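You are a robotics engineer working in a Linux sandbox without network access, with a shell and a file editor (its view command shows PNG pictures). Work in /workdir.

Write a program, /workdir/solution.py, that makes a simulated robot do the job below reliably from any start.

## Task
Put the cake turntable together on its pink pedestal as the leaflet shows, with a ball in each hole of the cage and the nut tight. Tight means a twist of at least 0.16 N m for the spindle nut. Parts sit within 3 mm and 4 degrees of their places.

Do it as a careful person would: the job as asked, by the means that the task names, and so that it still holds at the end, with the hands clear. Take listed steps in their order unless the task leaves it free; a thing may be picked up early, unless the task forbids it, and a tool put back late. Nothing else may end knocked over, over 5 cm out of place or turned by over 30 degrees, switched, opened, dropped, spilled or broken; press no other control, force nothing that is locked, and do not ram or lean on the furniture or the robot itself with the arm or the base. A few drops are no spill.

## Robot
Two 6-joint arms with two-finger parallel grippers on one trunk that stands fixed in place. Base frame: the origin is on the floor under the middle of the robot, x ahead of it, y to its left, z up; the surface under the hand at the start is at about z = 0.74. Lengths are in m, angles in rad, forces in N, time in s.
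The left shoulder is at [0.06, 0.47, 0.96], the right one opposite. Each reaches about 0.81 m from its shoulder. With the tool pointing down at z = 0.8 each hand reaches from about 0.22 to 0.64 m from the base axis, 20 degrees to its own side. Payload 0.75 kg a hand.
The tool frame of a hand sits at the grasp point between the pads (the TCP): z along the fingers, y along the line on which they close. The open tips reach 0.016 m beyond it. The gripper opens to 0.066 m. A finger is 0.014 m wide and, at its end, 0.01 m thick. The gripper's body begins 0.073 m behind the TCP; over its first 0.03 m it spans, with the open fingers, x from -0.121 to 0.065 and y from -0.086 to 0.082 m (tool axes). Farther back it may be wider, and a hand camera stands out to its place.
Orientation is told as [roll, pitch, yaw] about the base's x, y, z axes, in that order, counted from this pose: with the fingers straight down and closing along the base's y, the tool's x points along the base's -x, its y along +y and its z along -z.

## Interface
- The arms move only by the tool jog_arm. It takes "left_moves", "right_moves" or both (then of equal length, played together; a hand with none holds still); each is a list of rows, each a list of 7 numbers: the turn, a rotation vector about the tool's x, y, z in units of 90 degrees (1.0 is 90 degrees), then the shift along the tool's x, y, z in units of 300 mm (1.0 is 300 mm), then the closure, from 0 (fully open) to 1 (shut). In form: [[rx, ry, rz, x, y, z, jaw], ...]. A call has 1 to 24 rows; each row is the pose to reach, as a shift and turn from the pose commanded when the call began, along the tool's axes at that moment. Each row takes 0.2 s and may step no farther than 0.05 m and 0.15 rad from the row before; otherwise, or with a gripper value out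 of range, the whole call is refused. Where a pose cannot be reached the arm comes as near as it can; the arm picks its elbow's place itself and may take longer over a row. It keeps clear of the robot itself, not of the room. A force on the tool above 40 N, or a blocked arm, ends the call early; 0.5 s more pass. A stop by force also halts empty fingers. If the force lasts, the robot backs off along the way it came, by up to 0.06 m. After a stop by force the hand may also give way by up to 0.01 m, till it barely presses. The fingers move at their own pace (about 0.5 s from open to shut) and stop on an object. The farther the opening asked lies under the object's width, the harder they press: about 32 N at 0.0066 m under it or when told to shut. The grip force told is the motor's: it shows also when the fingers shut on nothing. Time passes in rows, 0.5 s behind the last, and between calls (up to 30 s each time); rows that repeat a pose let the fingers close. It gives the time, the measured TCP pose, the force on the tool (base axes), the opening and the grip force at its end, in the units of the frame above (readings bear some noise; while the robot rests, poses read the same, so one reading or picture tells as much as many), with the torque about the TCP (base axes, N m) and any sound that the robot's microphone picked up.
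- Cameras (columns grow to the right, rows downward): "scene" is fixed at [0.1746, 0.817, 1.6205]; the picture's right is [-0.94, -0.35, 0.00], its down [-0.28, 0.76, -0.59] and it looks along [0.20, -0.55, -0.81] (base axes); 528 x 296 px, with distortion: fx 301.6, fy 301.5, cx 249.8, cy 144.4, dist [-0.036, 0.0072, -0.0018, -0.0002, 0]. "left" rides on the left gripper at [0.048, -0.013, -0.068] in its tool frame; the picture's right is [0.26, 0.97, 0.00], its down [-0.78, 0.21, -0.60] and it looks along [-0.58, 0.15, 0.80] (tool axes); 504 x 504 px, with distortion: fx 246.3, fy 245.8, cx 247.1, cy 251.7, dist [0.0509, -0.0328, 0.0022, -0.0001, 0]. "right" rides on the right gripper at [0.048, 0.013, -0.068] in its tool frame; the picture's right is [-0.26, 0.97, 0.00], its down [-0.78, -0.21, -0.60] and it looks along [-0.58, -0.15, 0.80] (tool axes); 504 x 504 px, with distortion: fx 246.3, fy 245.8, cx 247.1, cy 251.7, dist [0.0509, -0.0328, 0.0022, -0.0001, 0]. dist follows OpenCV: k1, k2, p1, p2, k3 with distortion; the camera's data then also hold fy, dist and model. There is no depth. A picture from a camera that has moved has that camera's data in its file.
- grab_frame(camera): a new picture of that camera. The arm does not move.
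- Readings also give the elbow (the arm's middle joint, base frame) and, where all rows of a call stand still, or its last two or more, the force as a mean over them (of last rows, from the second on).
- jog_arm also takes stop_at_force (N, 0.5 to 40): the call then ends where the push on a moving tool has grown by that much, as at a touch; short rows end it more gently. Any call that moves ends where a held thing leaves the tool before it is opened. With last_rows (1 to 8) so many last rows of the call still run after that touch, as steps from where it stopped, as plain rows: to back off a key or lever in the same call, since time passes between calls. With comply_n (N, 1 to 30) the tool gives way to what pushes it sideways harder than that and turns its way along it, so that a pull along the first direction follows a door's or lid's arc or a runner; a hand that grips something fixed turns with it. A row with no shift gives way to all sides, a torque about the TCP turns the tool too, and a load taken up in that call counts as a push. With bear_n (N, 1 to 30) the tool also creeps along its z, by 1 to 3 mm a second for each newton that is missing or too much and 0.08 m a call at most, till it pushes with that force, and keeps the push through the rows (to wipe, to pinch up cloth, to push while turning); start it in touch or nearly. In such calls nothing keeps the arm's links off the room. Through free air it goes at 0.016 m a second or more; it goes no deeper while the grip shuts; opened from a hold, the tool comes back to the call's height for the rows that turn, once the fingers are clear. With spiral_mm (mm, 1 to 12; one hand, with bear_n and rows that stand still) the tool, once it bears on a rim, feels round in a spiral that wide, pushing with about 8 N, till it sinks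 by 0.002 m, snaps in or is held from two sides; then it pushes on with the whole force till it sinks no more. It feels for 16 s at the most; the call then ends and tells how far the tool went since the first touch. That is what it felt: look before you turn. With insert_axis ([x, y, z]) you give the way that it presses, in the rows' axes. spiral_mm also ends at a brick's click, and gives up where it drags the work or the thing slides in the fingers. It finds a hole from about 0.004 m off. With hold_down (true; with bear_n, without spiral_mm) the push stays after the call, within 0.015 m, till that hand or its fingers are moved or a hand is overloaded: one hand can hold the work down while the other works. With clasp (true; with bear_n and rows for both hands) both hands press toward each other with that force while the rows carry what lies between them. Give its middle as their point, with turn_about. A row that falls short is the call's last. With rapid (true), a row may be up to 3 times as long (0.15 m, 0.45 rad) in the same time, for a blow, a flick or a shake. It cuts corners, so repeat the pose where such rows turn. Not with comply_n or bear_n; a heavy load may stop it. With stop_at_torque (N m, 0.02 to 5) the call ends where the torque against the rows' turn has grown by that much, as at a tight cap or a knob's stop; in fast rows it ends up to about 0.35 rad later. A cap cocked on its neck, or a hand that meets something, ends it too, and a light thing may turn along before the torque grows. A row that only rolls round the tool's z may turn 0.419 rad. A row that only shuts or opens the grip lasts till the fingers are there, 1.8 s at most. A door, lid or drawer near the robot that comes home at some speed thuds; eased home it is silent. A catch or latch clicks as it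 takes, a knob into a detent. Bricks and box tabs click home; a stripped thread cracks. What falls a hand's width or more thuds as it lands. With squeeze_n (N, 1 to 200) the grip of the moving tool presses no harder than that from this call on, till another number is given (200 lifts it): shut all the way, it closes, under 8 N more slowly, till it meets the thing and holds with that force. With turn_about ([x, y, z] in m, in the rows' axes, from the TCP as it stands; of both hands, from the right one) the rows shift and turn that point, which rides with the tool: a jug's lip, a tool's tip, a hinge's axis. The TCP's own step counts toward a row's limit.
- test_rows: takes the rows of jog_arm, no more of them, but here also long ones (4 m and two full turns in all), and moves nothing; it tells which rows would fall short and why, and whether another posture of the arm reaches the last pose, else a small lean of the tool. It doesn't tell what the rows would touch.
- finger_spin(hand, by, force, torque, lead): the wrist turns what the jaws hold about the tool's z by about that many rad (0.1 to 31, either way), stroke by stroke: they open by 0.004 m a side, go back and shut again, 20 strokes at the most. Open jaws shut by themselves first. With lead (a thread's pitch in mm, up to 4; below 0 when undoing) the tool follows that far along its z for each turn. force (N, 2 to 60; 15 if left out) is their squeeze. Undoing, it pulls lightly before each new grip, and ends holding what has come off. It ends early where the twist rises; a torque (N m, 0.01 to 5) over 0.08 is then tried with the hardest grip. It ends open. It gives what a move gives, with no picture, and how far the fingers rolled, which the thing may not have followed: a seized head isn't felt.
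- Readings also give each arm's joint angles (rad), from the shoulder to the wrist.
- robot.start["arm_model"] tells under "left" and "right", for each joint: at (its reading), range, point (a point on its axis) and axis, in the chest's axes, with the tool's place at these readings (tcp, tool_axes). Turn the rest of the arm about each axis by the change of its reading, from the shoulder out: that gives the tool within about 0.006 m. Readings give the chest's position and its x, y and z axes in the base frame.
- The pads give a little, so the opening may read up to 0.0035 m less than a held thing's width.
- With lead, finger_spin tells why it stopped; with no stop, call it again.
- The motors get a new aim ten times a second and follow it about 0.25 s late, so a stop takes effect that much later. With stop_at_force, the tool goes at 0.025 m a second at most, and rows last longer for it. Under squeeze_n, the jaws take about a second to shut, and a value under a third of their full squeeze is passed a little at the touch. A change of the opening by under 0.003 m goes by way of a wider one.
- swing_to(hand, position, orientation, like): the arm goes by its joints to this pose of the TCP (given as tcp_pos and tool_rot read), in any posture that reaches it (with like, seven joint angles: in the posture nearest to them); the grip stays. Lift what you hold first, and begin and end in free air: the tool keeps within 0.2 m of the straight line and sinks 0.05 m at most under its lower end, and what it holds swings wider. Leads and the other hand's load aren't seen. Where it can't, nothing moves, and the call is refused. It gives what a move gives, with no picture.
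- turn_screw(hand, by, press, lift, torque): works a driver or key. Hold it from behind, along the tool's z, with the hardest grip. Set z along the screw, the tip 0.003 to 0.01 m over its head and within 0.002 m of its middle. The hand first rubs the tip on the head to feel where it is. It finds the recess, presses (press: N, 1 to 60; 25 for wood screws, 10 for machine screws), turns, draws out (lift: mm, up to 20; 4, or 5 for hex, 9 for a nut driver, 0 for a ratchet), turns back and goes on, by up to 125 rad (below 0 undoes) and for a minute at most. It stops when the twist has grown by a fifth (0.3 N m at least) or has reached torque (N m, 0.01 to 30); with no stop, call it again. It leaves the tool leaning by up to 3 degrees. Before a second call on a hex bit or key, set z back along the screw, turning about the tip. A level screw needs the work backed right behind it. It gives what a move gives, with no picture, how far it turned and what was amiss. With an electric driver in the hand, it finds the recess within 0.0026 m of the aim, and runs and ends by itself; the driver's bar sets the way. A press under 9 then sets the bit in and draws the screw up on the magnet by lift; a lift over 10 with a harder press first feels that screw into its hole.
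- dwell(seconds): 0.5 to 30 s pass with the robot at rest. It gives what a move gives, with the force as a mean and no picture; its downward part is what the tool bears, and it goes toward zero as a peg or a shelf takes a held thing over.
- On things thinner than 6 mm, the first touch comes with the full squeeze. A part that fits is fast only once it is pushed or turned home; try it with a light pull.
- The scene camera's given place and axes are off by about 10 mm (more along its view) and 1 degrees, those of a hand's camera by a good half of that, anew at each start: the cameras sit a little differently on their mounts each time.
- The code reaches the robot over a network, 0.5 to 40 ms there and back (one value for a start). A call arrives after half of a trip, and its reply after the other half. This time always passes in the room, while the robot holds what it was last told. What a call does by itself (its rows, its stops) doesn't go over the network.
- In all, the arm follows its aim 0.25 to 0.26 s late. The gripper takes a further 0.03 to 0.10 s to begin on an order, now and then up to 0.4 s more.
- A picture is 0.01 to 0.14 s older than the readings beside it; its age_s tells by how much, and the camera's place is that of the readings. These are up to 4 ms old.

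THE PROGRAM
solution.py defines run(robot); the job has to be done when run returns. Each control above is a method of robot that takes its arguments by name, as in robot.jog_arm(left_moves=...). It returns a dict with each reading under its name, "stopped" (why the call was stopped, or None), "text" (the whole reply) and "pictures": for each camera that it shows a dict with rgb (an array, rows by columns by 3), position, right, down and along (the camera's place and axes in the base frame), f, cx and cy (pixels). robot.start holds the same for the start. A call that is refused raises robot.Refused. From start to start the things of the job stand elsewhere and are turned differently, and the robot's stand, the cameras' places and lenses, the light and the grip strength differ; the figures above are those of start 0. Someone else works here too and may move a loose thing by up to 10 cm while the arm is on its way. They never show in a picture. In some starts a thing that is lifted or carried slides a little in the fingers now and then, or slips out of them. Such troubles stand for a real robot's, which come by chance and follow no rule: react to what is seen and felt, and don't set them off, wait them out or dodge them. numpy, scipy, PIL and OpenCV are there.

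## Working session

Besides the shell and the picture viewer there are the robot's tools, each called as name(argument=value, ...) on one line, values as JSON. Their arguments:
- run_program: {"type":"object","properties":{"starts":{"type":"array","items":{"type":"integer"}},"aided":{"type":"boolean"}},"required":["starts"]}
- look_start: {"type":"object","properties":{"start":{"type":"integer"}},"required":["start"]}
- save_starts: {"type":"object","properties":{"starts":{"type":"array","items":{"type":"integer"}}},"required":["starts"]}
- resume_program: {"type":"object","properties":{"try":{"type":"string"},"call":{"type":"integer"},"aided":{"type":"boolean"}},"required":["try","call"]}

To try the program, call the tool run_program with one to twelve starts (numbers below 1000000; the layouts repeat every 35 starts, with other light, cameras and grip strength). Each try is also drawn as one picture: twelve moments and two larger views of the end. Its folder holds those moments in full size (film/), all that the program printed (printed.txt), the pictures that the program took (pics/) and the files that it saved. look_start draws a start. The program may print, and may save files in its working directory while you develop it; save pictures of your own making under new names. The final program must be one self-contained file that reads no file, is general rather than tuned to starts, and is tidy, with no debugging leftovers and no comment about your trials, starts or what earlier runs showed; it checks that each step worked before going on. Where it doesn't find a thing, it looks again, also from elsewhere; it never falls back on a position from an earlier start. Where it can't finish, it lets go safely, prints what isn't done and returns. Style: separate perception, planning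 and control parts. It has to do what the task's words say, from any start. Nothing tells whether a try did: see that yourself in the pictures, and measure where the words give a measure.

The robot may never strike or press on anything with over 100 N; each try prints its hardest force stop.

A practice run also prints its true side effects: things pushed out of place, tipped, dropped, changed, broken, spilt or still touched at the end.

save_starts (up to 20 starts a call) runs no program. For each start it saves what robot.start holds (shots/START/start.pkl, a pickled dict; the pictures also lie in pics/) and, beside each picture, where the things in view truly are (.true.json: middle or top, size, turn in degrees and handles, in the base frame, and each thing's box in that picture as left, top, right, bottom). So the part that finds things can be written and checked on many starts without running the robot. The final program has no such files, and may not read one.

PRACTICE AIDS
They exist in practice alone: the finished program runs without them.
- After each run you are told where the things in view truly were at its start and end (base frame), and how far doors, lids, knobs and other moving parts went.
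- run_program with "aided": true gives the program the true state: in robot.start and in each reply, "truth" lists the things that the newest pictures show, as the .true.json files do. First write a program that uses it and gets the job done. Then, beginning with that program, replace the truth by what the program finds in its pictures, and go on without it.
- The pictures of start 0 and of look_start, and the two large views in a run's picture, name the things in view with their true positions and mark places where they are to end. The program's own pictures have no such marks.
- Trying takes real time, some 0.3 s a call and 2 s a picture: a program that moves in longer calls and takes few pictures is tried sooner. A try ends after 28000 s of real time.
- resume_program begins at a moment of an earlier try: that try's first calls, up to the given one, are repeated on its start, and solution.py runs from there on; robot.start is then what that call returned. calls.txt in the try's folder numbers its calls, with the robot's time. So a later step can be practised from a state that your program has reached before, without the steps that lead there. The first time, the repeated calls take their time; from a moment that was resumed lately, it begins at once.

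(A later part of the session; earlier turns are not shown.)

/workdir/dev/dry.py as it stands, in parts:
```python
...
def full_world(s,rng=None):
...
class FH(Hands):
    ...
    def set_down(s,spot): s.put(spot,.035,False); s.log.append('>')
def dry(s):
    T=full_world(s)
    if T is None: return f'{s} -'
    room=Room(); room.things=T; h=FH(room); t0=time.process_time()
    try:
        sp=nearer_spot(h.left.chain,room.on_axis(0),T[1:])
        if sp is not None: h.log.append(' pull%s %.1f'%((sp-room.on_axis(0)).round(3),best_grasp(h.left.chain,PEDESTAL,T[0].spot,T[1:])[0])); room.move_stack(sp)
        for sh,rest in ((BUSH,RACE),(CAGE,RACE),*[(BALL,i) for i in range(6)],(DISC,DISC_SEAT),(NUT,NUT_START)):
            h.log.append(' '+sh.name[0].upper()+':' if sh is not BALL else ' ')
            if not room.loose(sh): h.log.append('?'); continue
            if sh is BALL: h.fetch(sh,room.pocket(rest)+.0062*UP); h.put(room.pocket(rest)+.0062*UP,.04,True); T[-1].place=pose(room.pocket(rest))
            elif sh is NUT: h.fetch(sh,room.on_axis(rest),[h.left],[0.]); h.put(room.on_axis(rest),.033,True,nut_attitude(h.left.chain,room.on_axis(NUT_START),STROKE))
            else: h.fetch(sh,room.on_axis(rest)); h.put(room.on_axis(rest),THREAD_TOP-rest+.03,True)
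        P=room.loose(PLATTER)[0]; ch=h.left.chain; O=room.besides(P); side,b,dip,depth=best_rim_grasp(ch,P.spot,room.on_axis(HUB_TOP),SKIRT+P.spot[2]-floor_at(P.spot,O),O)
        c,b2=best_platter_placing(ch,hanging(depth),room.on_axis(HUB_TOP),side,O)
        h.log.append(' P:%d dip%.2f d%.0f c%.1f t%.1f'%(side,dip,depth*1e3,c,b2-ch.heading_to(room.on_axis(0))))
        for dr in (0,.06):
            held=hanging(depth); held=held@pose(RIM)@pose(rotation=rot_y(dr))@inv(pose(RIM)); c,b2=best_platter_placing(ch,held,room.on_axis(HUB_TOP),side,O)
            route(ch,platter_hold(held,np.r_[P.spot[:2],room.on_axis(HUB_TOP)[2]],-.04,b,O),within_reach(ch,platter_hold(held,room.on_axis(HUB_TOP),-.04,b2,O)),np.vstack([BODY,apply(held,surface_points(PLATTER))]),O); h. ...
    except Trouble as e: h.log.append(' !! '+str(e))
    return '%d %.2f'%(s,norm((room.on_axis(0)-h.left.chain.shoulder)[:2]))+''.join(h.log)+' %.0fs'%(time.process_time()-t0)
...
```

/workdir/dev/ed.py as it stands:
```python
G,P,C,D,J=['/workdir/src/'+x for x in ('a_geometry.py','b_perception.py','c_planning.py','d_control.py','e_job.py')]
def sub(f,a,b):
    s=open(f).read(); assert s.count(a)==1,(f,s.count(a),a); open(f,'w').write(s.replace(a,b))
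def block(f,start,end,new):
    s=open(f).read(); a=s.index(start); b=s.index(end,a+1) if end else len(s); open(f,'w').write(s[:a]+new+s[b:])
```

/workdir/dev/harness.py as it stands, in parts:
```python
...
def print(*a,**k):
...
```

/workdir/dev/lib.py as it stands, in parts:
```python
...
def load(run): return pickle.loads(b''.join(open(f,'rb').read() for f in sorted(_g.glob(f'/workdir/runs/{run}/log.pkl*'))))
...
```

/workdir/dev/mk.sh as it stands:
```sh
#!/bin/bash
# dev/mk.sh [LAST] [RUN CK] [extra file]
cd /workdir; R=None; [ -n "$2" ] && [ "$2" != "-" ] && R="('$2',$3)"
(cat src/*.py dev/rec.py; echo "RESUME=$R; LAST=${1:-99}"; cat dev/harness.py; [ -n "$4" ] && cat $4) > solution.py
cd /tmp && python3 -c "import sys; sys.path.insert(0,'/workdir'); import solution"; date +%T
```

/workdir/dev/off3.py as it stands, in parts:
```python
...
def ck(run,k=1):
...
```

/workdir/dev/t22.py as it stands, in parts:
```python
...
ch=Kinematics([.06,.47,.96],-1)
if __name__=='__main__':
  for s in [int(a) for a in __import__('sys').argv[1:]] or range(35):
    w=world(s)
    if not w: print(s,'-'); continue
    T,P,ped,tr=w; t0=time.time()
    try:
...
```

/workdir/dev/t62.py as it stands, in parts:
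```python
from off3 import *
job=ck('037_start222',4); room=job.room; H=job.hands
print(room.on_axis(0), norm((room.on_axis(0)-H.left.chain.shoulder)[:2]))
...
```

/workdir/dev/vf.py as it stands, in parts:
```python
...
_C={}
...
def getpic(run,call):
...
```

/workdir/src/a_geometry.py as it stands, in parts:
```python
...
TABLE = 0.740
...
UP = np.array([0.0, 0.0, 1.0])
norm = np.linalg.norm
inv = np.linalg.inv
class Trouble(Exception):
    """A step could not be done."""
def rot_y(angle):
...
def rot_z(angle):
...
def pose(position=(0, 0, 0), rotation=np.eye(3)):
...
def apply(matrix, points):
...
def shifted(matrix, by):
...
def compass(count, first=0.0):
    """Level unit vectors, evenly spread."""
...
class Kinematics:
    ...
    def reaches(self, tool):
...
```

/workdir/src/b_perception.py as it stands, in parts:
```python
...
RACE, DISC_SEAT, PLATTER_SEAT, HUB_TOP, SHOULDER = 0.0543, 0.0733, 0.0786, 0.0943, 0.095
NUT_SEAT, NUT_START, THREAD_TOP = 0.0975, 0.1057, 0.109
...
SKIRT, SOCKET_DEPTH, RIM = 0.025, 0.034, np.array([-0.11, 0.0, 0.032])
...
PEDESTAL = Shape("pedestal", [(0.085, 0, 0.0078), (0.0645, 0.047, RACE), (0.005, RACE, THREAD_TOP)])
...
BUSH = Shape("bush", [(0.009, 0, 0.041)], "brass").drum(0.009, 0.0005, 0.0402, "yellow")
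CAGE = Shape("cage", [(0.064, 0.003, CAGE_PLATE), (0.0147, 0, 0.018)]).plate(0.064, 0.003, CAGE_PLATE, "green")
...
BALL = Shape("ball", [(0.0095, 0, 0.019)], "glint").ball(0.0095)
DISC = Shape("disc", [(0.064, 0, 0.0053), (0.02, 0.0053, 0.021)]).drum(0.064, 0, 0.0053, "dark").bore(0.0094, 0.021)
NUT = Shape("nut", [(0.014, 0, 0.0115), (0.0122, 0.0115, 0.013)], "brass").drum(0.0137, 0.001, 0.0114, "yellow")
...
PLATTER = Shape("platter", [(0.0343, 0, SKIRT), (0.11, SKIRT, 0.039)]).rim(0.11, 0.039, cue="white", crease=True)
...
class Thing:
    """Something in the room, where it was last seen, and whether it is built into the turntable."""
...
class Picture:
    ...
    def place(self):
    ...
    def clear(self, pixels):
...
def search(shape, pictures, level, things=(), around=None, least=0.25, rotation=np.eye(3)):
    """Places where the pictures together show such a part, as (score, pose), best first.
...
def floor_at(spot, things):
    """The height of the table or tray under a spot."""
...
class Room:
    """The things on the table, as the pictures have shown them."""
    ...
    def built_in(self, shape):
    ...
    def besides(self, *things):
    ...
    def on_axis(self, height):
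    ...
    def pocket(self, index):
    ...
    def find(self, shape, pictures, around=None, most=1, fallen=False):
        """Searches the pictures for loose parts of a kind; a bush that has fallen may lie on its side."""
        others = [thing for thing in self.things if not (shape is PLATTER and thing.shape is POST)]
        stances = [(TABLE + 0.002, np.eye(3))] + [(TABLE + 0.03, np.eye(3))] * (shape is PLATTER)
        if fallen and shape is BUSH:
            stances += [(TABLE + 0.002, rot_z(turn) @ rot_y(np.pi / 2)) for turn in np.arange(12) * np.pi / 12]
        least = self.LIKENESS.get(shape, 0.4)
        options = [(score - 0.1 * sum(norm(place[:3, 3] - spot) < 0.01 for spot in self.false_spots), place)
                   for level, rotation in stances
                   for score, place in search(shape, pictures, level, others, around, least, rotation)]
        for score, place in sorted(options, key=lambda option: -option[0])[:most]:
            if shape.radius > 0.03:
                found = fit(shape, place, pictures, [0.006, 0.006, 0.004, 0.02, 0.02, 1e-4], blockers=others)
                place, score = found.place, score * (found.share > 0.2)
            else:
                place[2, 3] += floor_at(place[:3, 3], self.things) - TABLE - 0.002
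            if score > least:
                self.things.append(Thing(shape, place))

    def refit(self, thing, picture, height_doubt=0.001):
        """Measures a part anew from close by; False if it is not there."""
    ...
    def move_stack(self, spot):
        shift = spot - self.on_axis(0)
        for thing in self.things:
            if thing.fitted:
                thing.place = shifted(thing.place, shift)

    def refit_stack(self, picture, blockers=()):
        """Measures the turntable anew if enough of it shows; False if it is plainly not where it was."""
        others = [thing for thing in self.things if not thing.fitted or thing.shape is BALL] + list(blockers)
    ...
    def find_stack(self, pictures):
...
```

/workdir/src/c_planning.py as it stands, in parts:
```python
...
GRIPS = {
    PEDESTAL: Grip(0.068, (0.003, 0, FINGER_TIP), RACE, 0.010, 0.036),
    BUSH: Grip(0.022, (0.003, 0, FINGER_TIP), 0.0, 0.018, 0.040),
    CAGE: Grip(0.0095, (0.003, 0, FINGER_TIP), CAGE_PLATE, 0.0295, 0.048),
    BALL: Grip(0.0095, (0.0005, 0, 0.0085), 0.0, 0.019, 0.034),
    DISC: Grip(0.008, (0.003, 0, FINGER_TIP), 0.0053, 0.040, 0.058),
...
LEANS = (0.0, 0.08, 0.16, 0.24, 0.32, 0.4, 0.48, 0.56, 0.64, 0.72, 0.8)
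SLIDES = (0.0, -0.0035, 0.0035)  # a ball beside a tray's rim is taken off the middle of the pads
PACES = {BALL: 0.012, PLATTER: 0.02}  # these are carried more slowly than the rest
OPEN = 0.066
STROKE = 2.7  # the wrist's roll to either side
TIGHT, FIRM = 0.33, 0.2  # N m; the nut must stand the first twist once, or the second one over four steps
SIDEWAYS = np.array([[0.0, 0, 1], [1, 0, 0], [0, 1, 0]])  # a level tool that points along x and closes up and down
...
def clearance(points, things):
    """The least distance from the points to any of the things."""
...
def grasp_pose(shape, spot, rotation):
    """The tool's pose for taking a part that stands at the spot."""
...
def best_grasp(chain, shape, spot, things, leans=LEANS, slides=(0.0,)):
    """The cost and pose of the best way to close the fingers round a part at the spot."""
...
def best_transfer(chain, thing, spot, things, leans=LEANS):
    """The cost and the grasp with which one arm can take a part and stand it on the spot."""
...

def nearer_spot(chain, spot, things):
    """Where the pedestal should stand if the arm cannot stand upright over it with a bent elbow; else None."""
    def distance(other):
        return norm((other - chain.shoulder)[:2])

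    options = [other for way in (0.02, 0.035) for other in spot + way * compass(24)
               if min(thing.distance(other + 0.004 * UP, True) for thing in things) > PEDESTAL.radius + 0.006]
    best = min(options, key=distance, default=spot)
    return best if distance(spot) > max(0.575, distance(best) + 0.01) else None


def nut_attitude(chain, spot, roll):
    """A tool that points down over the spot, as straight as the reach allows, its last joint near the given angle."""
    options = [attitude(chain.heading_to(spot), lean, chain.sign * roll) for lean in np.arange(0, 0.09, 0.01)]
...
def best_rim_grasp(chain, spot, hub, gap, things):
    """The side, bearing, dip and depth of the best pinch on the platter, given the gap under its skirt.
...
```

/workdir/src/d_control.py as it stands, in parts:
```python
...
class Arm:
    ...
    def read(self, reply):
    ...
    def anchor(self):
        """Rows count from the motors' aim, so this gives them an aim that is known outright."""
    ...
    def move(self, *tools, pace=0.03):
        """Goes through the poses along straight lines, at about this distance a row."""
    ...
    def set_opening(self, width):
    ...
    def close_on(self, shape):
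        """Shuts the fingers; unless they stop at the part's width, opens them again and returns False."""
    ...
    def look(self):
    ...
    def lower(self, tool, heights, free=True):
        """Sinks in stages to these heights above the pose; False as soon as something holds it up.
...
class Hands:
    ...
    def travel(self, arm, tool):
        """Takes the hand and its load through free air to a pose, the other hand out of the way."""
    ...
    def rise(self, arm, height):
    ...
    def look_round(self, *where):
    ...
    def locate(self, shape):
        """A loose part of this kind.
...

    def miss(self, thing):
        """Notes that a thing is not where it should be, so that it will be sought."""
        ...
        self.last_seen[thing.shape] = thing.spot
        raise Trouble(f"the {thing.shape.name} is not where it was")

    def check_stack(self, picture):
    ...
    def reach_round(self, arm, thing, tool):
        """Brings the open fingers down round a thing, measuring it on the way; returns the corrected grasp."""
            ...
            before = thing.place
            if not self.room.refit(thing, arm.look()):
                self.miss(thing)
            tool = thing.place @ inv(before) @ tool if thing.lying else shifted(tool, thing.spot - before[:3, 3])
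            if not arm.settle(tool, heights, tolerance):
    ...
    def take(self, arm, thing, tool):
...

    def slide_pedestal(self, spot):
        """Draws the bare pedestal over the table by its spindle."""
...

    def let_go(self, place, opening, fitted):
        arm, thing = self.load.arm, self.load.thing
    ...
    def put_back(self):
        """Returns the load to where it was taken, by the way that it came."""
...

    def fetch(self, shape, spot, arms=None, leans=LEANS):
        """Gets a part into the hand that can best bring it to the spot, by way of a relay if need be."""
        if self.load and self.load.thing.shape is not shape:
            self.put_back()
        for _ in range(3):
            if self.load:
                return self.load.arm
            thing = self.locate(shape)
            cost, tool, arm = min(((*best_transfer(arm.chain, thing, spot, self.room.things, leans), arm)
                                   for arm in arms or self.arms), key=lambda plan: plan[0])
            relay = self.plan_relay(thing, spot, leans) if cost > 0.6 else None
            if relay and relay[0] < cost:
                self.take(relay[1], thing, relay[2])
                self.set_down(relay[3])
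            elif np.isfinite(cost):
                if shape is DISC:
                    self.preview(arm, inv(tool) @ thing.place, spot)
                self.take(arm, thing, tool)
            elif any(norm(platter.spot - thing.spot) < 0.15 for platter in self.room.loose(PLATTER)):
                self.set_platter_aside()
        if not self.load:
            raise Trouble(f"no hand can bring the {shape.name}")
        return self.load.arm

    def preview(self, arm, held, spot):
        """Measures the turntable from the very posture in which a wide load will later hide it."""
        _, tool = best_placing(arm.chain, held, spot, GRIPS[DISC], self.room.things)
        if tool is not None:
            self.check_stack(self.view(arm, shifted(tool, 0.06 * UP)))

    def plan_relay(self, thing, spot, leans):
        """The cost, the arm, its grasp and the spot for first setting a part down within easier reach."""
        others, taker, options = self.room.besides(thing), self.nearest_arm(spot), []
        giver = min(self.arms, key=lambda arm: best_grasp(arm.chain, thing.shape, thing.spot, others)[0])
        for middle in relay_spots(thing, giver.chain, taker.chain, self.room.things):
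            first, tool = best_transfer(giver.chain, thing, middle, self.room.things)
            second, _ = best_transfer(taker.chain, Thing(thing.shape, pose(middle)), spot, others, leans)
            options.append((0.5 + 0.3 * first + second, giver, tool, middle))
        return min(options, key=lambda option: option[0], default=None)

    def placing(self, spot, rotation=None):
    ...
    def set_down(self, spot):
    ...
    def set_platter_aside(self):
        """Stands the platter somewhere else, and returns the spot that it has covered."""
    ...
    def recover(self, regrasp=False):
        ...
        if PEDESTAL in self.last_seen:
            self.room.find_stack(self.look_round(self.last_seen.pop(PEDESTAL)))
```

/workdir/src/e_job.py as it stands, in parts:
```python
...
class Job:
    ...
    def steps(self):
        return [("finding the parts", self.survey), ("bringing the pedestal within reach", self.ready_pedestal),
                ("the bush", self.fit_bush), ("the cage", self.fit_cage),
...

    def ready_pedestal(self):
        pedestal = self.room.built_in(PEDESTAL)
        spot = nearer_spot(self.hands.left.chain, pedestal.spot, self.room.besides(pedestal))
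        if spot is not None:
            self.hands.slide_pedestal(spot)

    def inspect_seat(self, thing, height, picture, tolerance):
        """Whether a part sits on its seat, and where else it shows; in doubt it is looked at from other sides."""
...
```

```bash
cd /workdir && cat > /tmp/e2.py <<'EOF'
from ed import *
sub(P,"""a bush that has fallen may lie on its side.""","""a brass one that has fallen may lie on its side.""")
sub(P,"if fallen and shape is BUSH:","if fallen and shape in (BUSH, NUT):")
block(C,"def nearer_spot(","def nut_attitude(",'''def slides(chain, things):
    """Free shifts of the turntable, the short ones first, and how far from the shoulder each one leaves it."""
    spot = next(thing.spot for thing in things if thing.shape is PEDESTAL)
    loose = [thing for thing in things if not thing.fitted]
    for shift in (length * way for length in (0.02, 0.035, 0.045, 0.06, 0.08) for way in compass(24)):
        passed = spot + 0.004 * UP + np.outer([0.6, 1], shift)
        if min(thing.distance(passed, True).min() for thing in loose) > PEDESTAL.radius + 0.006:
            yield shift, norm((spot + shift - chain.shoulder)[:2])


def shift_nearer(chain, spot, things):
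    """How to slide the turntable if the arm cannot stand upright over it with a bent elbow; else None."""
    def cost(option):
        return option[1] + 3 * max(0, option[1] - 0.605) + 2 * max(0, norm(option[0]) - 0.035)

    distance = norm((spot - chain.shoulder)[:2])
    shift, nearer = min(slides(chain, things), key=cost, default=(None, distance))
    return shift if distance > max(UPRIGHT_REACH, nearer + 0.01) else None


def shift_clear(chain, things, cost_with):
    """How to slide the turntable out of the way of a task, whose cost is a function of the things; or None."""
    options = []
    for shift, distance in slides(chain, things):
        cost = 40 * max(0, norm(shift) - 0.035) + 60 * max(0, distance - UPRIGHT_REACH)
        if cost < min((option[0] for option in options), default=np.inf) and distance < 0.61:
            moved = [Thing(thing.shape, shifted(thing.place, shift * thing.fitted), thing.fitted) for thing in things]
            options.append((cost + cost_with(moved), shift))
    cost, shift = min(options, key=lambda option: option[0], default=(np.inf, None))
    return shift if np.isfinite(cost) else None


''')
sub(C,"OPEN = 0.066\n","OPEN = 0.066\nUPRIGHT_REACH = 0.575  # how far from the shoulder an upright hand works with ease\n")
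sub(D,"""            if not self.room.refit(thing, arm.look()):
                self.miss(thing)
            tool = thing.place""","""            if thing.fitted:
                self.check_stack(arm.look())
            elif not self.room.refit(thing, arm.look()):
                self.miss(thing)
            tool = thing.place""")
block(D,"    def slide_pedestal(","    def let_go(",'''    def slide_stack(self, shift):
        """Draws the turntable over the table by its topmost narrow part."""
        arm, room = self.left, self.room
        handle = next(filter(None, map(room.built_in, (NUT, DISC, BUSH, PEDESTAL))))
        _, tool = best_grasp(arm.chain, handle.shape, handle.spot, room.besides(handle))
        if tool is None:
            raise Trouble("the hand cannot take hold of the turntable")
        tool = self.reach_round(arm, handle, tool)
        if not arm.close_on(handle.shape):
            self.miss(room.built_in(PEDESTAL))
        start = arm.tool
        arm.move(shifted(tool, shift), pace=0.003)
        arm.move(arm.tool, pace=0.003)
        room.move_stack(room.on_axis(0) + (arm.tool - start)[:3, 3] * [1, 1, 0])
        arm.set_opening(GRIPS[handle.shape].opening)
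        self.rise(arm, 0.08)
        self.check_stack(arm.look())

    def tip_over(self, nut):
        """Pushes a nut that stands on its edge over on to its face."""
        others, middle = self.room.besides(nut), apply(nut.place, NUT.height / 2 * UP)
        way = max(nut.place[:3, 2], -nut.place[:3, 2], key=lambda way: clearance(middle[None] + 0.03 * way, others))
        _, tool, arm = min(((*best_grasp(arm.chain, BALL, middle - 0.03 * way + 0.003 * UP, others), arm)
                            for arm in self.arms), key=lambda plan: plan[0])
        if tool is None:
            raise Trouble("no hand can tip the nut over")
        arm.jaw = 0.98
        self.travel(arm, shifted(tool, 0.03 * UP))
        arm.lower(tool, [0.01, 0])
        arm.move(shifted(tool, 0.03 * way), pace=0.003)
        arm.jaw = 1 - GRIPS[NUT].opening / OPEN
        self.rise(arm, 0.05)
        self.room.things, self.last_seen[NUT] = others, middle

''')
block(D,"    def fetch(","    def preview(",'''    def fetch(self, shape, spot, arms=None, leans=LEANS):
        """Gets a part into the hand that can best bring it to a spot on the turntable, by a relay if need be."""
        if self.load and self.load.thing.shape is not shape:
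            self.put_back()
        offset = spot - self.room.on_axis(0)
        for _ in range(4):
            if self.load:
                return self.load.arm
            thing, spot = self.locate(shape), self.room.on_axis(0) + offset
            if thing.lying and shape is NUT:
                self.tip_over(thing)
                continue
            cost, tool, arm = min(((*best_transfer(arm.chain, thing, spot, self.room.things, leans), arm)
                                   for arm in arms or self.arms), key=lambda plan: plan[0])
            relay = self.plan_relay(thing, spot, leans) if cost > 0.6 else None
            if relay and relay[0] < cost:
                self.take(relay[1], thing, relay[2])
                self.set_down(relay[3])
            elif np.isfinite(cost):
                if shape is DISC:
                    self.preview(arm, inv(tool) @ thing.place, spot)
                self.take(arm, thing, tool)
            else:
                self.clear_way(thing)
        if not self.load:
            raise Trouble(f"the {shape.name} has not come to hand")
        return self.load.arm

    def clear_way(self, thing):
        """Moves the turntable or the platter if they keep both hands from a part."""
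        def cost_with(things):
            return min(best_transfer(arm.chain, thing, thing.spot, things)[0] for arm in self.arms)

        others, shift = self.room.besides(thing), None
        if np.isfinite(cost_with([other for other in others if not other.fitted])):
            shift = shift_clear(self.left.chain, self.room.things, thing, cost_with)
        if shift is not None:
            self.slide_stack(shift)
        elif any(norm(platter.spot - thing.spot) < 0.15 for platter in self.room.loose(PLATTER)):
            self.set_platter_aside()
        else:
            self.miss(thing, "is out of reach")

''')
sub(C,"def shift_clear(chain, things, cost_with):\n    \"\"\"How to slide the turntable out of the way of a task, whose cost is a function of the things; or None.\"\"\"",
 "def shift_clear(chain, things, wanted, cost_with):\n    \"\"\"How to slide the turntable out of the way to a wanted thing, at a cost that depends on the others; or None.\"\"\"")
sub(C,"""            moved = [Thing(thing.shape, shifted(thing.place, shift * thing.fitted), thing.fitted) for thing in things]
""","""            moved = [Thing(thing.shape, shifted(thing.place, shift * thing.fitted), thing.fitted)
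                     for thing in things if thing is not wanted]
""")
sub(D,"    def miss(self, thing):","    def miss(self, thing, how=\"is not where it was\"):")
sub(D,"""raise Trouble(f"the {thing.shape.name} is not where it was")""","""raise Trouble(f"the {thing.shape.name} {how}")""")
block(J,"    def ready_pedestal(","    def inspect_seat(",'''    def ready_pedestal(self):
        shift = shift_nearer(self.hands.left.chain, self.room.on_axis(0), self.room.things)
        if shift is not None:
            self.hands.slide_stack(shift)

''')
EOF
PYTHONPATH=dev:$PYTHONPATH python3 /tmp/e2.py && grep -n "SLIDES\|slides" src/*.py
```

```text
src/b_perception.py:570:    slides = (0, 0.005, 0.01, 0.015)
src/b_perception.py:574:        return [shifted(held, slide) for slide in itertools.product((0, -0.005, 0.005), [0], slides)]
src/b_perception.py:578:    return [shifted(held, slide * UP) @ turn for slide in slides for turn in turns]
src/c_planning.py:26:SLIDES = (0.0, -0.0035, 0.0035)  # a ball beside a tray's rim is taken off the middle of the pads
src/c_planning.py:103:def best_grasp(chain, shape, spot, things, leans=LEANS, slides=(0.0,)):
src/c_planning.py:106:    for lean, slide, turn in itertools.product(leans, slides, np.arange(-10, 11) * np.pi / 12):
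src/c_planning.py:146:        slides = SLIDES if thing.shape is BALL else (0.0,)
src/c_planning.py:147:        cost, tool = best_grasp(chain, thing.shape, thing.spot, others, leans, slides)
src/c_planning.py:182:def slides(chain, things):
src/c_planning.py:198:    shift, nearer = min(slides(chain, things), key=cost, default=(None, distance))
src/c_planning.py:205:    for shift, distance in slides(chain, things):
```

```bash
cd /workdir && cat > /tmp/e3.py <<'EOF'
from ed import *
sub(C,"def slides(chain, things):","def free_shifts(chain, things):")
sub(C,"min(slides(chain, things), key","min(free_shifts(chain, things), key")
sub(C,"in slides(chain, things):","in free_shifts(chain, things):")
block(J,"    def ready_pedestal(","    def inspect_seat(","")
sub(J,"self.ready_pedestal)","self.hands.bring_stack_nearer)")
sub(D,"    def tip_over(",'''    def bring_stack_nearer(self):
        shift = shift_nearer(self.left.chain, self.room.on_axis(0), self.room.things)
        if shift is not None:
            self.slide_stack(shift)

    def tip_over(''')
sub(D,"""            self.room.find_stack(self.look_round(self.last_seen.pop(PEDESTAL)))
""","""            spot = self.last_seen.pop(PEDESTAL)
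            self.room.find_stack(self.look_round(spot))
            if norm(self.room.on_axis(0) - spot) > 0.02:
                self.bring_stack_nearer()
""")
EOF
PYTHONPATH=dev:$PYTHONPATH python3 /tmp/e3.py && cd dev && cat t22.py | head -20 && python3 - <<'EOF'
s=open('dry.py').read()
s=s.replace("def dry(s):\n    T=full_world(s)\n    if T is None: return f'{s} -'\n",'''    def slide_stack(s,by):
        room=s.room; handle=next(filter(None,map(room.built_in,(NUT,DISC,BUSH,PEDESTAL)))); c,tool=best_grasp(s.left.chain,handle.shape,handle.spot,room.besides(handle))
        if tool is None: raise Trouble('no hold')
        s.log.append(' pull[%s %.0f %.1f]'%(handle.shape.name,norm(by)*1e3,c)); room.move_stack(room.on_axis(0)+by)
    def set_platter_aside(s): raise Trouble('platter aside')
def disturb(T,what,rng):
    ts=[t for t in T if t.shape.name==what]
    if not ts: return ''
    t=ts[rng.integers(len(ts))]; O=[o for o in T if o is not t]
    for _ in range(200):
        a=rng.uniform(0,7); by=rng.uniform(.05,.1)*np.array([np.cos(a),np.sin(a),0]); p=t.spot+by; p[2]=floor_at(p,T)
        if t.shape is PEDESTAL and p[2]>TABLE: continue
        if not(.26<p[0]<.66): continue
        if min(o.distance(p+.004*UP,o.shape is not PLATTER or t.shape is PEDESTAL)-(.076 if o.shape is PLATTER and t.shape is PEDESTAL else 0) for o in O)>t.shape.radius+.01 and all(norm((o.spot-p)[:2])>.115+t.shape.radius for o in O if o.shape is PLATTER):
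            t.place=pose(p); return f'{what} {p[:2].round(2)} '
    return ''
def dry(s,what=None,seed=0):
    T=full_world(s)
    if T is None: return f'{s} -'
    tag=disturb(T,what,np.random.default_rng([s,seed])) if what else ''
    if what and not tag: return f'{s} -'
''')
i=s.index("        sp=nearer_spot"); j=s.index("        for sh,rest in")
s=s[:i]+"        h.log.append(' '+tag+'d%.3f'%norm((room.on_axis(0)-h.left.chain.shoulder)[:2])); h.bring_stack_nearer()\n"+s[j:]
s=s[:s.index("if __name__")]+'''if __name__=='__main__':
    what=sys.argv[1] if sys.argv[1]!='-' else None
    for seed in eval(sys.argv[2]):
        for s in [int(a) for a in sys.argv[3:]] or range(35): print(seed,dry(s,what,seed),flush=True)
'''
open('dry.py','w').write(s)
EOF
export OMP_NUM_THREADS=1 OPENBLAS_NUM_THREADS=1; time timeout 560 python3 dry.py - [0] | cut -c1-220
```

```text
from off3 import *
def world(s):
    T=[]; L=layout(s); g=lambda n:[t for t in L if t['name']==n]
    ped=np.r_[g('turntable pedestal')[0]['centre'][:2],TABLE]
    T+=[Thing(PEDESTAL,pose(ped),True),Thing(CAGE,pose(ped+RACE*UP),True),Thing(DISC,pose(ped+DISC_SEAT*UP),True),Thing(NUT,pose(ped+NUT_SEAT*UP),True)]
    if not g('turntable platter'): return None
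    pl=np.array(g('turntable platter')[0]['centre'])-.0195*UP; P=Thing(PLATTER,pose(pl)); T.append(P)
    for t in g('bearing tray')+g('platter tray'): T.append(Thing(TRAY,pose(np.r_[t['centre'][:2],TABLE],rot_z(np.radians(t['yaw']+90)))))
    if g('platter tray'): T.append(Thing(POST,T[-1].place@pose(POST_SPOT)))
    elif pl[2]>.76: T.append(Thing(TRAY,pose(np.r_[pl[:2]-POST_SPOT[:2],TABLE]))); T.append(Thing(POST,T[-1].place@pose(POST_SPOT)))
    for t in g('turntable leaflet'): T.append(Thing(LEAFLET,pose(np.r_[t['centre'][:2],TABLE],rot_z(np.radians(t['yaw']+90)))@pose([-.0965,0,0])))
    return T,P,ped,bool(g('platter tray'))
ch=Kinematics([.06,.47,.96],-1)
if __name__=='__main__':
  for s in [int(a) for a in __import__('sys').argv[1:]] or range(35):
    w=world(s)
    if not w: print(s,'-'); continue
    T,P,ped,tr=w; t0=time.time()
    try:
        side,b,dip,depth=best_rim_grasp(ch,P,ped+HUB_TOP*UP,T); O=[t for t in T if t is not P]
0 0 0.35 d0.350 B:l0 C:l0 l0 l1 r0>l0 r0>l0 r0>l0 r2>l0 D:l5>l0 N:l0 P:-1 dip0.25 d42 c0.5 t-0.9 ok0.5 ok0.6 63s
0 1 0.39 d0.387 B:l0 C:l1 l0 l0 l2 l3 r0>l0 r0>l0 D:r6>l0 N:l0>l0 P:-1 dip0.35 d42 c0.4 t-0.9 ok0.4 ok0.6 56s
0 2 0.42 d0.424 B:l0 C:l0 l0 l0 l0 r0>l0 r0>l0 r0>l0 D:l3 N:l0 P:-1 dip0.50 d31 c0.5 t-0.7 ok0.5 ok0.6 30s
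0 3 0.47 d0.470 B:l0 C:l0 l0 l0 l3 r0>l0 r6>l0 r0>l0 D:l5 N:l0 P:-1 dip0.25 d42 c0.3 t-0.7 ok0.3 ok0.4 47s
0 4 0.33 d0.334 B:l0 C:l0 l0 r0>l0 r0>l0 r0>l0 r0>l0 r0>l0 D:r4>l0 N:l0 P:-1 dip0.25 d42 c0.4 t-1.0 ok0.4 ok0.6 57s
0 5 0.54 d0.538 B:l0 C:l4 l0 l0 r0>l2 r0>l2 r0>l2 r0>l2 D:r3>l0 N:l0 P:-1 dip0.35 d42 c0.3 t-0.5 ok0.3 ok0.4 57s
0 6 0.52 d0.517 B:l0 C:l6 l2 l1 r4>l0 l0 r2>l0 ? D:r3>l0 N:l0 P:-1 dip0.35 d42 c0.3 t-0.6 ok0.3 ok0.4 56s
0 7 0.54 d0.535 B:l3 C:r6 r6>l0 l6>l2 l0 r0>l0 r0>l0 r0>l0 D:r6 N:l0 P:-1 dip0.45 d25 c0.5 t-0.6 ok0.5 ok0.7 48s
0 8 0.43 d0.430 B:l0 C:l2 l3 r0>l0 r0>l0 r0>l1 r0>l0 r0>l0 D:r1>l3 N:l0 P:-1 dip0.35 d42 c0.4 t-0.7 ok0.4 ok0.6 58s
0 9 0.45 d0.454 B:l0 C:l2 l0 l0 l6>l0 r0>l0 r0>l0 r0>l0 D:l6>l1 N:l0 P:-1 dip0.25 d42 c0.4 t-0.5 ok0.4 ok0.5 70s
real	9m20.018s
user	9m14.888s
sys	0m0.207s
```

```bash
cd /workdir/dev && cat > dry2.py <<'EOF'
from dry import *
def quick(s,what,seed):
    T=full_world(s)
    if T is None: return None
    tag=disturb(T,what,np.random.default_rng([s,seed])) if what else ''
    if what and not tag: return None
    room=Room(); room.things=T; h=FH(room); t0=time.process_time(); ch=h.left.chain
    try:
        h.log.append(' '+tag+'d%.3f'%norm((room.on_axis(0)-ch.shoulder)[:2])); h.bring_stack_nearer()
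        for sh,rest in ((BUSH,RACE),(CAGE,RACE),*[(BALL,i) for i in range(6)],(DISC,DISC_SEAT),(NUT,NUT_START)):
            if not room.loose(sh): continue
            t=h.locate(sh)
            for k in range(2):
                arms=sorted(h.arms,key=lambda a:norm(a.chain.shoulder-t.spot))
                if any(np.isfinite(best_grasp(a.chain,sh,t.spot,room.besides(t),LEANS,SLIDES if sh is BALL else (0.,))[0]) for a in arms): break
                h.log.append(' blocked %s %s'%(sh.name,t.spot[:2].round(2))); h.clear_way(t)
            spot=room.pocket(rest)+.0062*UP if sh is BALL else room.on_axis(rest)
            if not any(np.isfinite(best_grasp(a.chain,sh,spot,room.besides(t))[0]) for a in h.arms): h.log.append(' !! noplace '+sh.name)
            if sh is NUT and not ch.reaches(grasp_pose(NUT,spot+.022*UP,nut_attitude(ch,spot,STROKE))): h.log.append(' !! nut reach')
            t.place,t.fitted=pose(spot),True
        if what in ('pedestal','platter'):
            P=room.loose(PLATTER)[0]; O=room.besides(P); side,b,dip,depth=best_rim_grasp(ch,P.spot,room.on_axis(HUB_TOP),SKIRT+P.spot[2]-floor_at(P.spot,O),O); h.log.append(' P%.2f'%dip)
    except Trouble as e: h.log.append(' !! '+str(e))
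    return '%d/%d'%(s,seed)+''.join(h.log)+' %.0fs'%(time.process_time()-t0)
if __name__=='__main__':
    what=sys.argv[1] if sys.argv[1]!='-' else None
    for seed in eval(sys.argv[2]):
        for s in [int(a) for a in sys.argv[3:]] or range(35):
            r=quick(s,what,seed)
            if r: print(r,flush=True)
EOF
export OMP_NUM_THREADS=1 OPENBLAS_NUM_THREADS=1; time timeout 200 python3 dry2.py - [0] | cut -c1-200 | grep "pull\|!!\|blocked"; time timeout 370 python3 dry2.py pedestal [0] | cut -c1-220
```

```text
20/0 d0.585 pull[pedestal 35 0.1] 2s
0/0 pedestal [0.32 0.2 ] d0.379 P0.25 9s
1/0 pedestal [0.31 0.23] d0.341 P0.35 9s
2/0 pedestal [0.45 0.4 ] d0.392 P0.50 5s
3/0 pedestal [0.55 0.33] d0.508 P0.25 7s
4/0 pedestal [0.39 0.33] d0.362 P0.25 10s
5/0 pedestal [0.46 0.15] d0.508 P0.35 10s
6/0 pedestal [0.38 0.18] d0.434 P0.35 7s
7/0 pedestal [0.49 0.05] d0.596 pull[pedestal 35 0.1] P0.45 5s
8/0 pedestal [0.44 0.16] d0.490 P0.35 11s
9/0 pedestal [0.53 0.26] d0.517 P0.25 9s
10/0 pedestal [0.49 0.1 ] d0.567 P0.35 10s
11/0 pedestal [0.41 0.21] d0.436 P0.35 10s
12/0 pedestal [0.41 0.24] d0.423 P0.25 8s
13/0 pedestal [0.63 0.2 ] d0.625 pull[pedestal 35 0.4] P0.35 7s
14/0 pedestal [0.46 0.26] d0.452 P0.35 8s
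15/0 pedestal [0.44 0.31] d0.414 P0.50 5s
16/0 pedestal [0.48 0.29] d0.458 P0.50 3s
17/0 pedestal [0.42 0.05] d0.551 P0.35 10s
18/0 pedestal [0.46 0.24] d0.456 P0.50 4s
19/0 pedestal [0.37 0.26] d0.371 P0.35 9s
20/0 pedestal [0.48 0.14] d0.535 P0.35 8s
21/0 pedestal [0.51 0.21] d0.516 P0.50 4s
22/0 pedestal [0.31 0.32] d0.296 P0.50 5s
23/0 pedestal [0.46 0.26] d0.455 P0.50 4s
24/0 pedestal [0.32 0.28] d0.323 P0.45 4s
25/0 pedestal [0.51 0.27] d0.491 P0.35 6s
26/0 pedestal [0.32 0.26] d0.335 P0.45 5s
27/0 pedestal [0.5  0.29] d0.472 P0.50 4s
28/0 pedestal [0.36 0.03] d0.532 P0.35 8s
29/0 pedestal [0.35 0.11] d0.460 P0.35 10s
30/0 pedestal [0.38 0.21] d0.415 P0.35 6s
31/0 pedestal [0.5  0.29] d0.472 P0.25 6s
32/0 pedestal [0.52 0.34] d0.480 P0.50 4s
33/0 pedestal [0.4  0.15] d0.465 P0.35 9s
34/0 pedestal [0.47 0.39] d0.422 P0.50 6s
real	1m34.042s
user	1m30.699s
sys	0m0.178s

real	4m9.962s
user	4m8.270s
sys	0m0.138s
```

```bash
cd /workdir/dev && export OMP_NUM_THREADS=1 OPENBLAS_NUM_THREADS=1 && cat > t63.py <<'EOF'
from dry import *
import vf
job=ck('037_start222',4); room=job.room; h=FH(room); t0=time.time()
b=h.locate(BALL); h.clear_way(b); print(h.log,room.on_axis(0),time.time()-t0,[best_transfer(a.chain,b,room.pocket(0)+.0062*UP,room.things)[0] for a in h.arms])
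def pics(run,calls,job):
    out=[]
    for c in calls:
        p=vf.getpic(run,c); p.camera=job.hands.left.camera; out.append(p)
    return out
job=ck('037_start224',12); room=job.room; room.things=room.besides(*room.loose(NUT))
for calls in ((389,391,393),(399,401,403),(406,408,410,412,414)):
    P=pics('037_start224',calls,job); t0=time.time()
    around=(np.array([.348,.59,.8]),.16) if len(calls)==3 else None
    for level,rot in [(TABLE+.002,np.eye(3))]+[(TABLE+.002,rot_z(t)@rot_y(np.pi/2)) for t in np.arange(12)*np.pi/12]:
        r=search(NUT,P,level,room.things,around,.3,rot); print('%.2f'%r[0][0] if r else '-',end=' ')
    room.find(NUT,P,around,fallen=True); n=room.loose(NUT); print(time.time()-t0,[(t.spot.round(4),t.place[:3,2].round(2)) for t in n])
    if n:
        p=pics('037_start224',[396],job)[0]; print(room.refit(n[0],p),n[0].spot.round(4),n[0].place[:3,2].round(2))
    room.things=room.besides(*n)
EOF
python3 t63.py; grep -l "nut is not where" ../runs/03*/dev.txt
```

```text
[' pull[bush 45 0.3]'] [0.5  0.17 0.74] 18.576831340789795 [np.float64(2.847484066806548), inf]
0.76 0.60 0.68 0.77 0.89 0.95 0.95 0.95 0.86 0.78 0.71 0.58 0.56 4.746170520782471 [(array([0.36, 0.65, 0.76]), array([0.26, 0.97, 0.  ]))]
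True [0.36 0.65 0.76] [ 0.25  0.97 -0.  ]
0.67 0.52 0.54 0.58 0.80 0.93 0.96 0.95 0.79 0.63 0.52 0.50 0.51 4.169264554977417 [(array([0.36, 0.65, 0.76]), array([0.26, 0.97, 0.  ]))]
True [0.36 0.65 0.76] [ 0.25  0.97 -0.  ]
0.64 0.58 0.46 0.53 0.68 0.82 0.85 0.85 0.72 0.56 0.44 0.55 0.77 20.00226640701294 [(array([0.36, 0.65, 0.76]), array([0.26, 0.97, 0.  ]))]
True [0.36 0.65 0.76] [ 0.25  0.97 -0.  ]
../runs/031_start179/dev.txt
../runs/031_start189/dev.txt
../runs/035_start210/dev.txt
../runs/035_start217/dev.txt
../runs/037_start224/dev.txt
```

```bash
cd /workdir/dev && export OMP_NUM_THREADS=1 OPENBLAS_NUM_THREADS=1 && cat > t64.py <<'EOF'
from off3 import *
import vf
for s in range(222,234):
    run=f'037_start{s}'; job=ck(run,1); room=job.room; n=room.loose(NUT)
    if not n: continue
    O=vf.pics(run); P=[]
    for c in [c for c in O if c<42 and O[c]['hand']=='left']:
        p=vf.getpic(run,c); p.camera=job.hands.left.camera; P.append(p)
    vf._C.clear()
    P=sorted(P,key=lambda p:norm(p.place[:3,3]-n[0].spot))[:4]
    sc=[]
    for level,rot in [(TABLE+.002,np.eye(3))]+[(TABLE+.002,rot_z(t)@rot_y(np.pi/2)) for t in np.arange(12)*np.pi/12]:
        r=search(NUT,P,level,room.besides(*n),(n[0].spot,.04),.3,rot); sc.append(r[0][0] if r else 0)
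    print(s,'%.2f %.2f'%(sc[0],max(sc[1:])))
EOF
python3 t64.py
```

```text
222 0.90 0.85
223 0.83 0.68
224 0.90 0.78
225 0.90 0.74
226 0.84 0.55
227 0.69 0.69
228 0.91 0.77
229 0.89 0.84
230 0.90 0.70
231 0.84 0.70
232 0.93 0.93
233 0.94 0.93
```

```bash
cd /workdir && cat > /tmp/e4.py <<'EOF'
from ed import *
sub(P,"""        options = [(score - 0.1 * sum(norm(place[:3, 3] - spot) < 0.01 for spot in self.false_spots), place)
                   for level, rotation in stances
""","""
        def doubts(place):
            return (place[2, 2] < 0.5) + sum(norm(place[:3, 3] - spot) < 0.01 for spot in self.false_spots)

        options = [(score - 0.09 * doubts(place), place) for level, rotation in stances
""")
EOF
PYTHONPATH=dev:$PYTHONPATH python3 /tmp/e4.py && cat > dev/x_nut.py <<'EOF'
_load1=_load
def _load(f,robot):
    job=_load1(f,robot); H=job.hands; job.ncall=385
    job.room.things=job.room.besides(*job.room.loose(NUT)); H.last_seen[NUT]=np.array([.348,.59,.8])
    for a in H.arms: a.read(robot.start); a.jaw=1-a.width/OPEN; a.anchor()
    return job
EOF
sed -n 383,388p runs/037_start224/calls.txt | cut -c1-150; dev/mk.sh 99 037_start224 12 dev/x_nut.py
```

```text
383 790.7 s jog_arm
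384 793.0 s jog_arm
385 794.6 s jog_arm
386 796.3 s jog_arm
387 797.1 s swing_to
388 800.8 s jog_arm
21:15:45
```

resume_program(try="037_start224", call=387)

```text
start 224: the program ran to its end; ended at 3667 s after 3031 calls; force stops 0; side effects: none; picture: runs/038_start224/film.png
truly, at the start (base frame, m): turntable pedestal middle [0.4, 0.291, 0.794], turned -169.0 degrees; brass bush middle [0.576, 0.292, 0.761], turned -58.0 degrees; ball cage middle [0.38, 0.01, 0.753], turned -90.0 degrees; steel ball middle [0.595, -0.132, 0.753], turned -63.0 degrees; steel ball middle [0.358, -0.131, 0.753], turned -93.0 degrees; steel ball middle [0.31, -0.166, 0.753], turned 21.0 degrees; steel ball middle [0.317, 0.152, 0.749], turned 17.0 degrees; steel ball middle [0.359, -0.226, 0.749], turned 6.0 degrees; bearing disc middle [0.54, 0.01, 0.754], turned -90.0 degrees; turntable platter middle [0.491, 0.584, 0.789], turned -87.0 degrees; spindle nut middle [0.293, 0.592, 0.75], turned 11.0 degrees; bearing tray middle [0.46, -0.045, 0.746], turned -90.0 degrees; turntable leaflet middle [0.745, 0.322, 0.873], turned -89.0 degrees
truly, at the end (base frame, m): turntable pedestal middle [0.416, 0.282, 0.794], turned -170.0 degrees; ball cage middle [0.417, 0.282, 0.804], turned -70.0 degrees; bearing disc middle [0.416, 0.281, 0.824], turned -37.0 degrees; turntable platter middle [0.491, 0.584, 0.789], turned -87.0 degrees; spindle nut middle [0.416, 0.282, 0.843], turned 43.0 degrees; platter tray middle [0.446, 0.581, 0.772], turned -87.0 degrees
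[820] the nut does not get tight. [1196] the nut does not get tight. [1574] the nut does not get tight. [1952] the nut does not get tight. [2312] the nut does not get tight. [2684] the nut does not get tight. [3047] the nut does not get tight. [3413] the nut does not get tight. FAILED 13 tightening the nut
```

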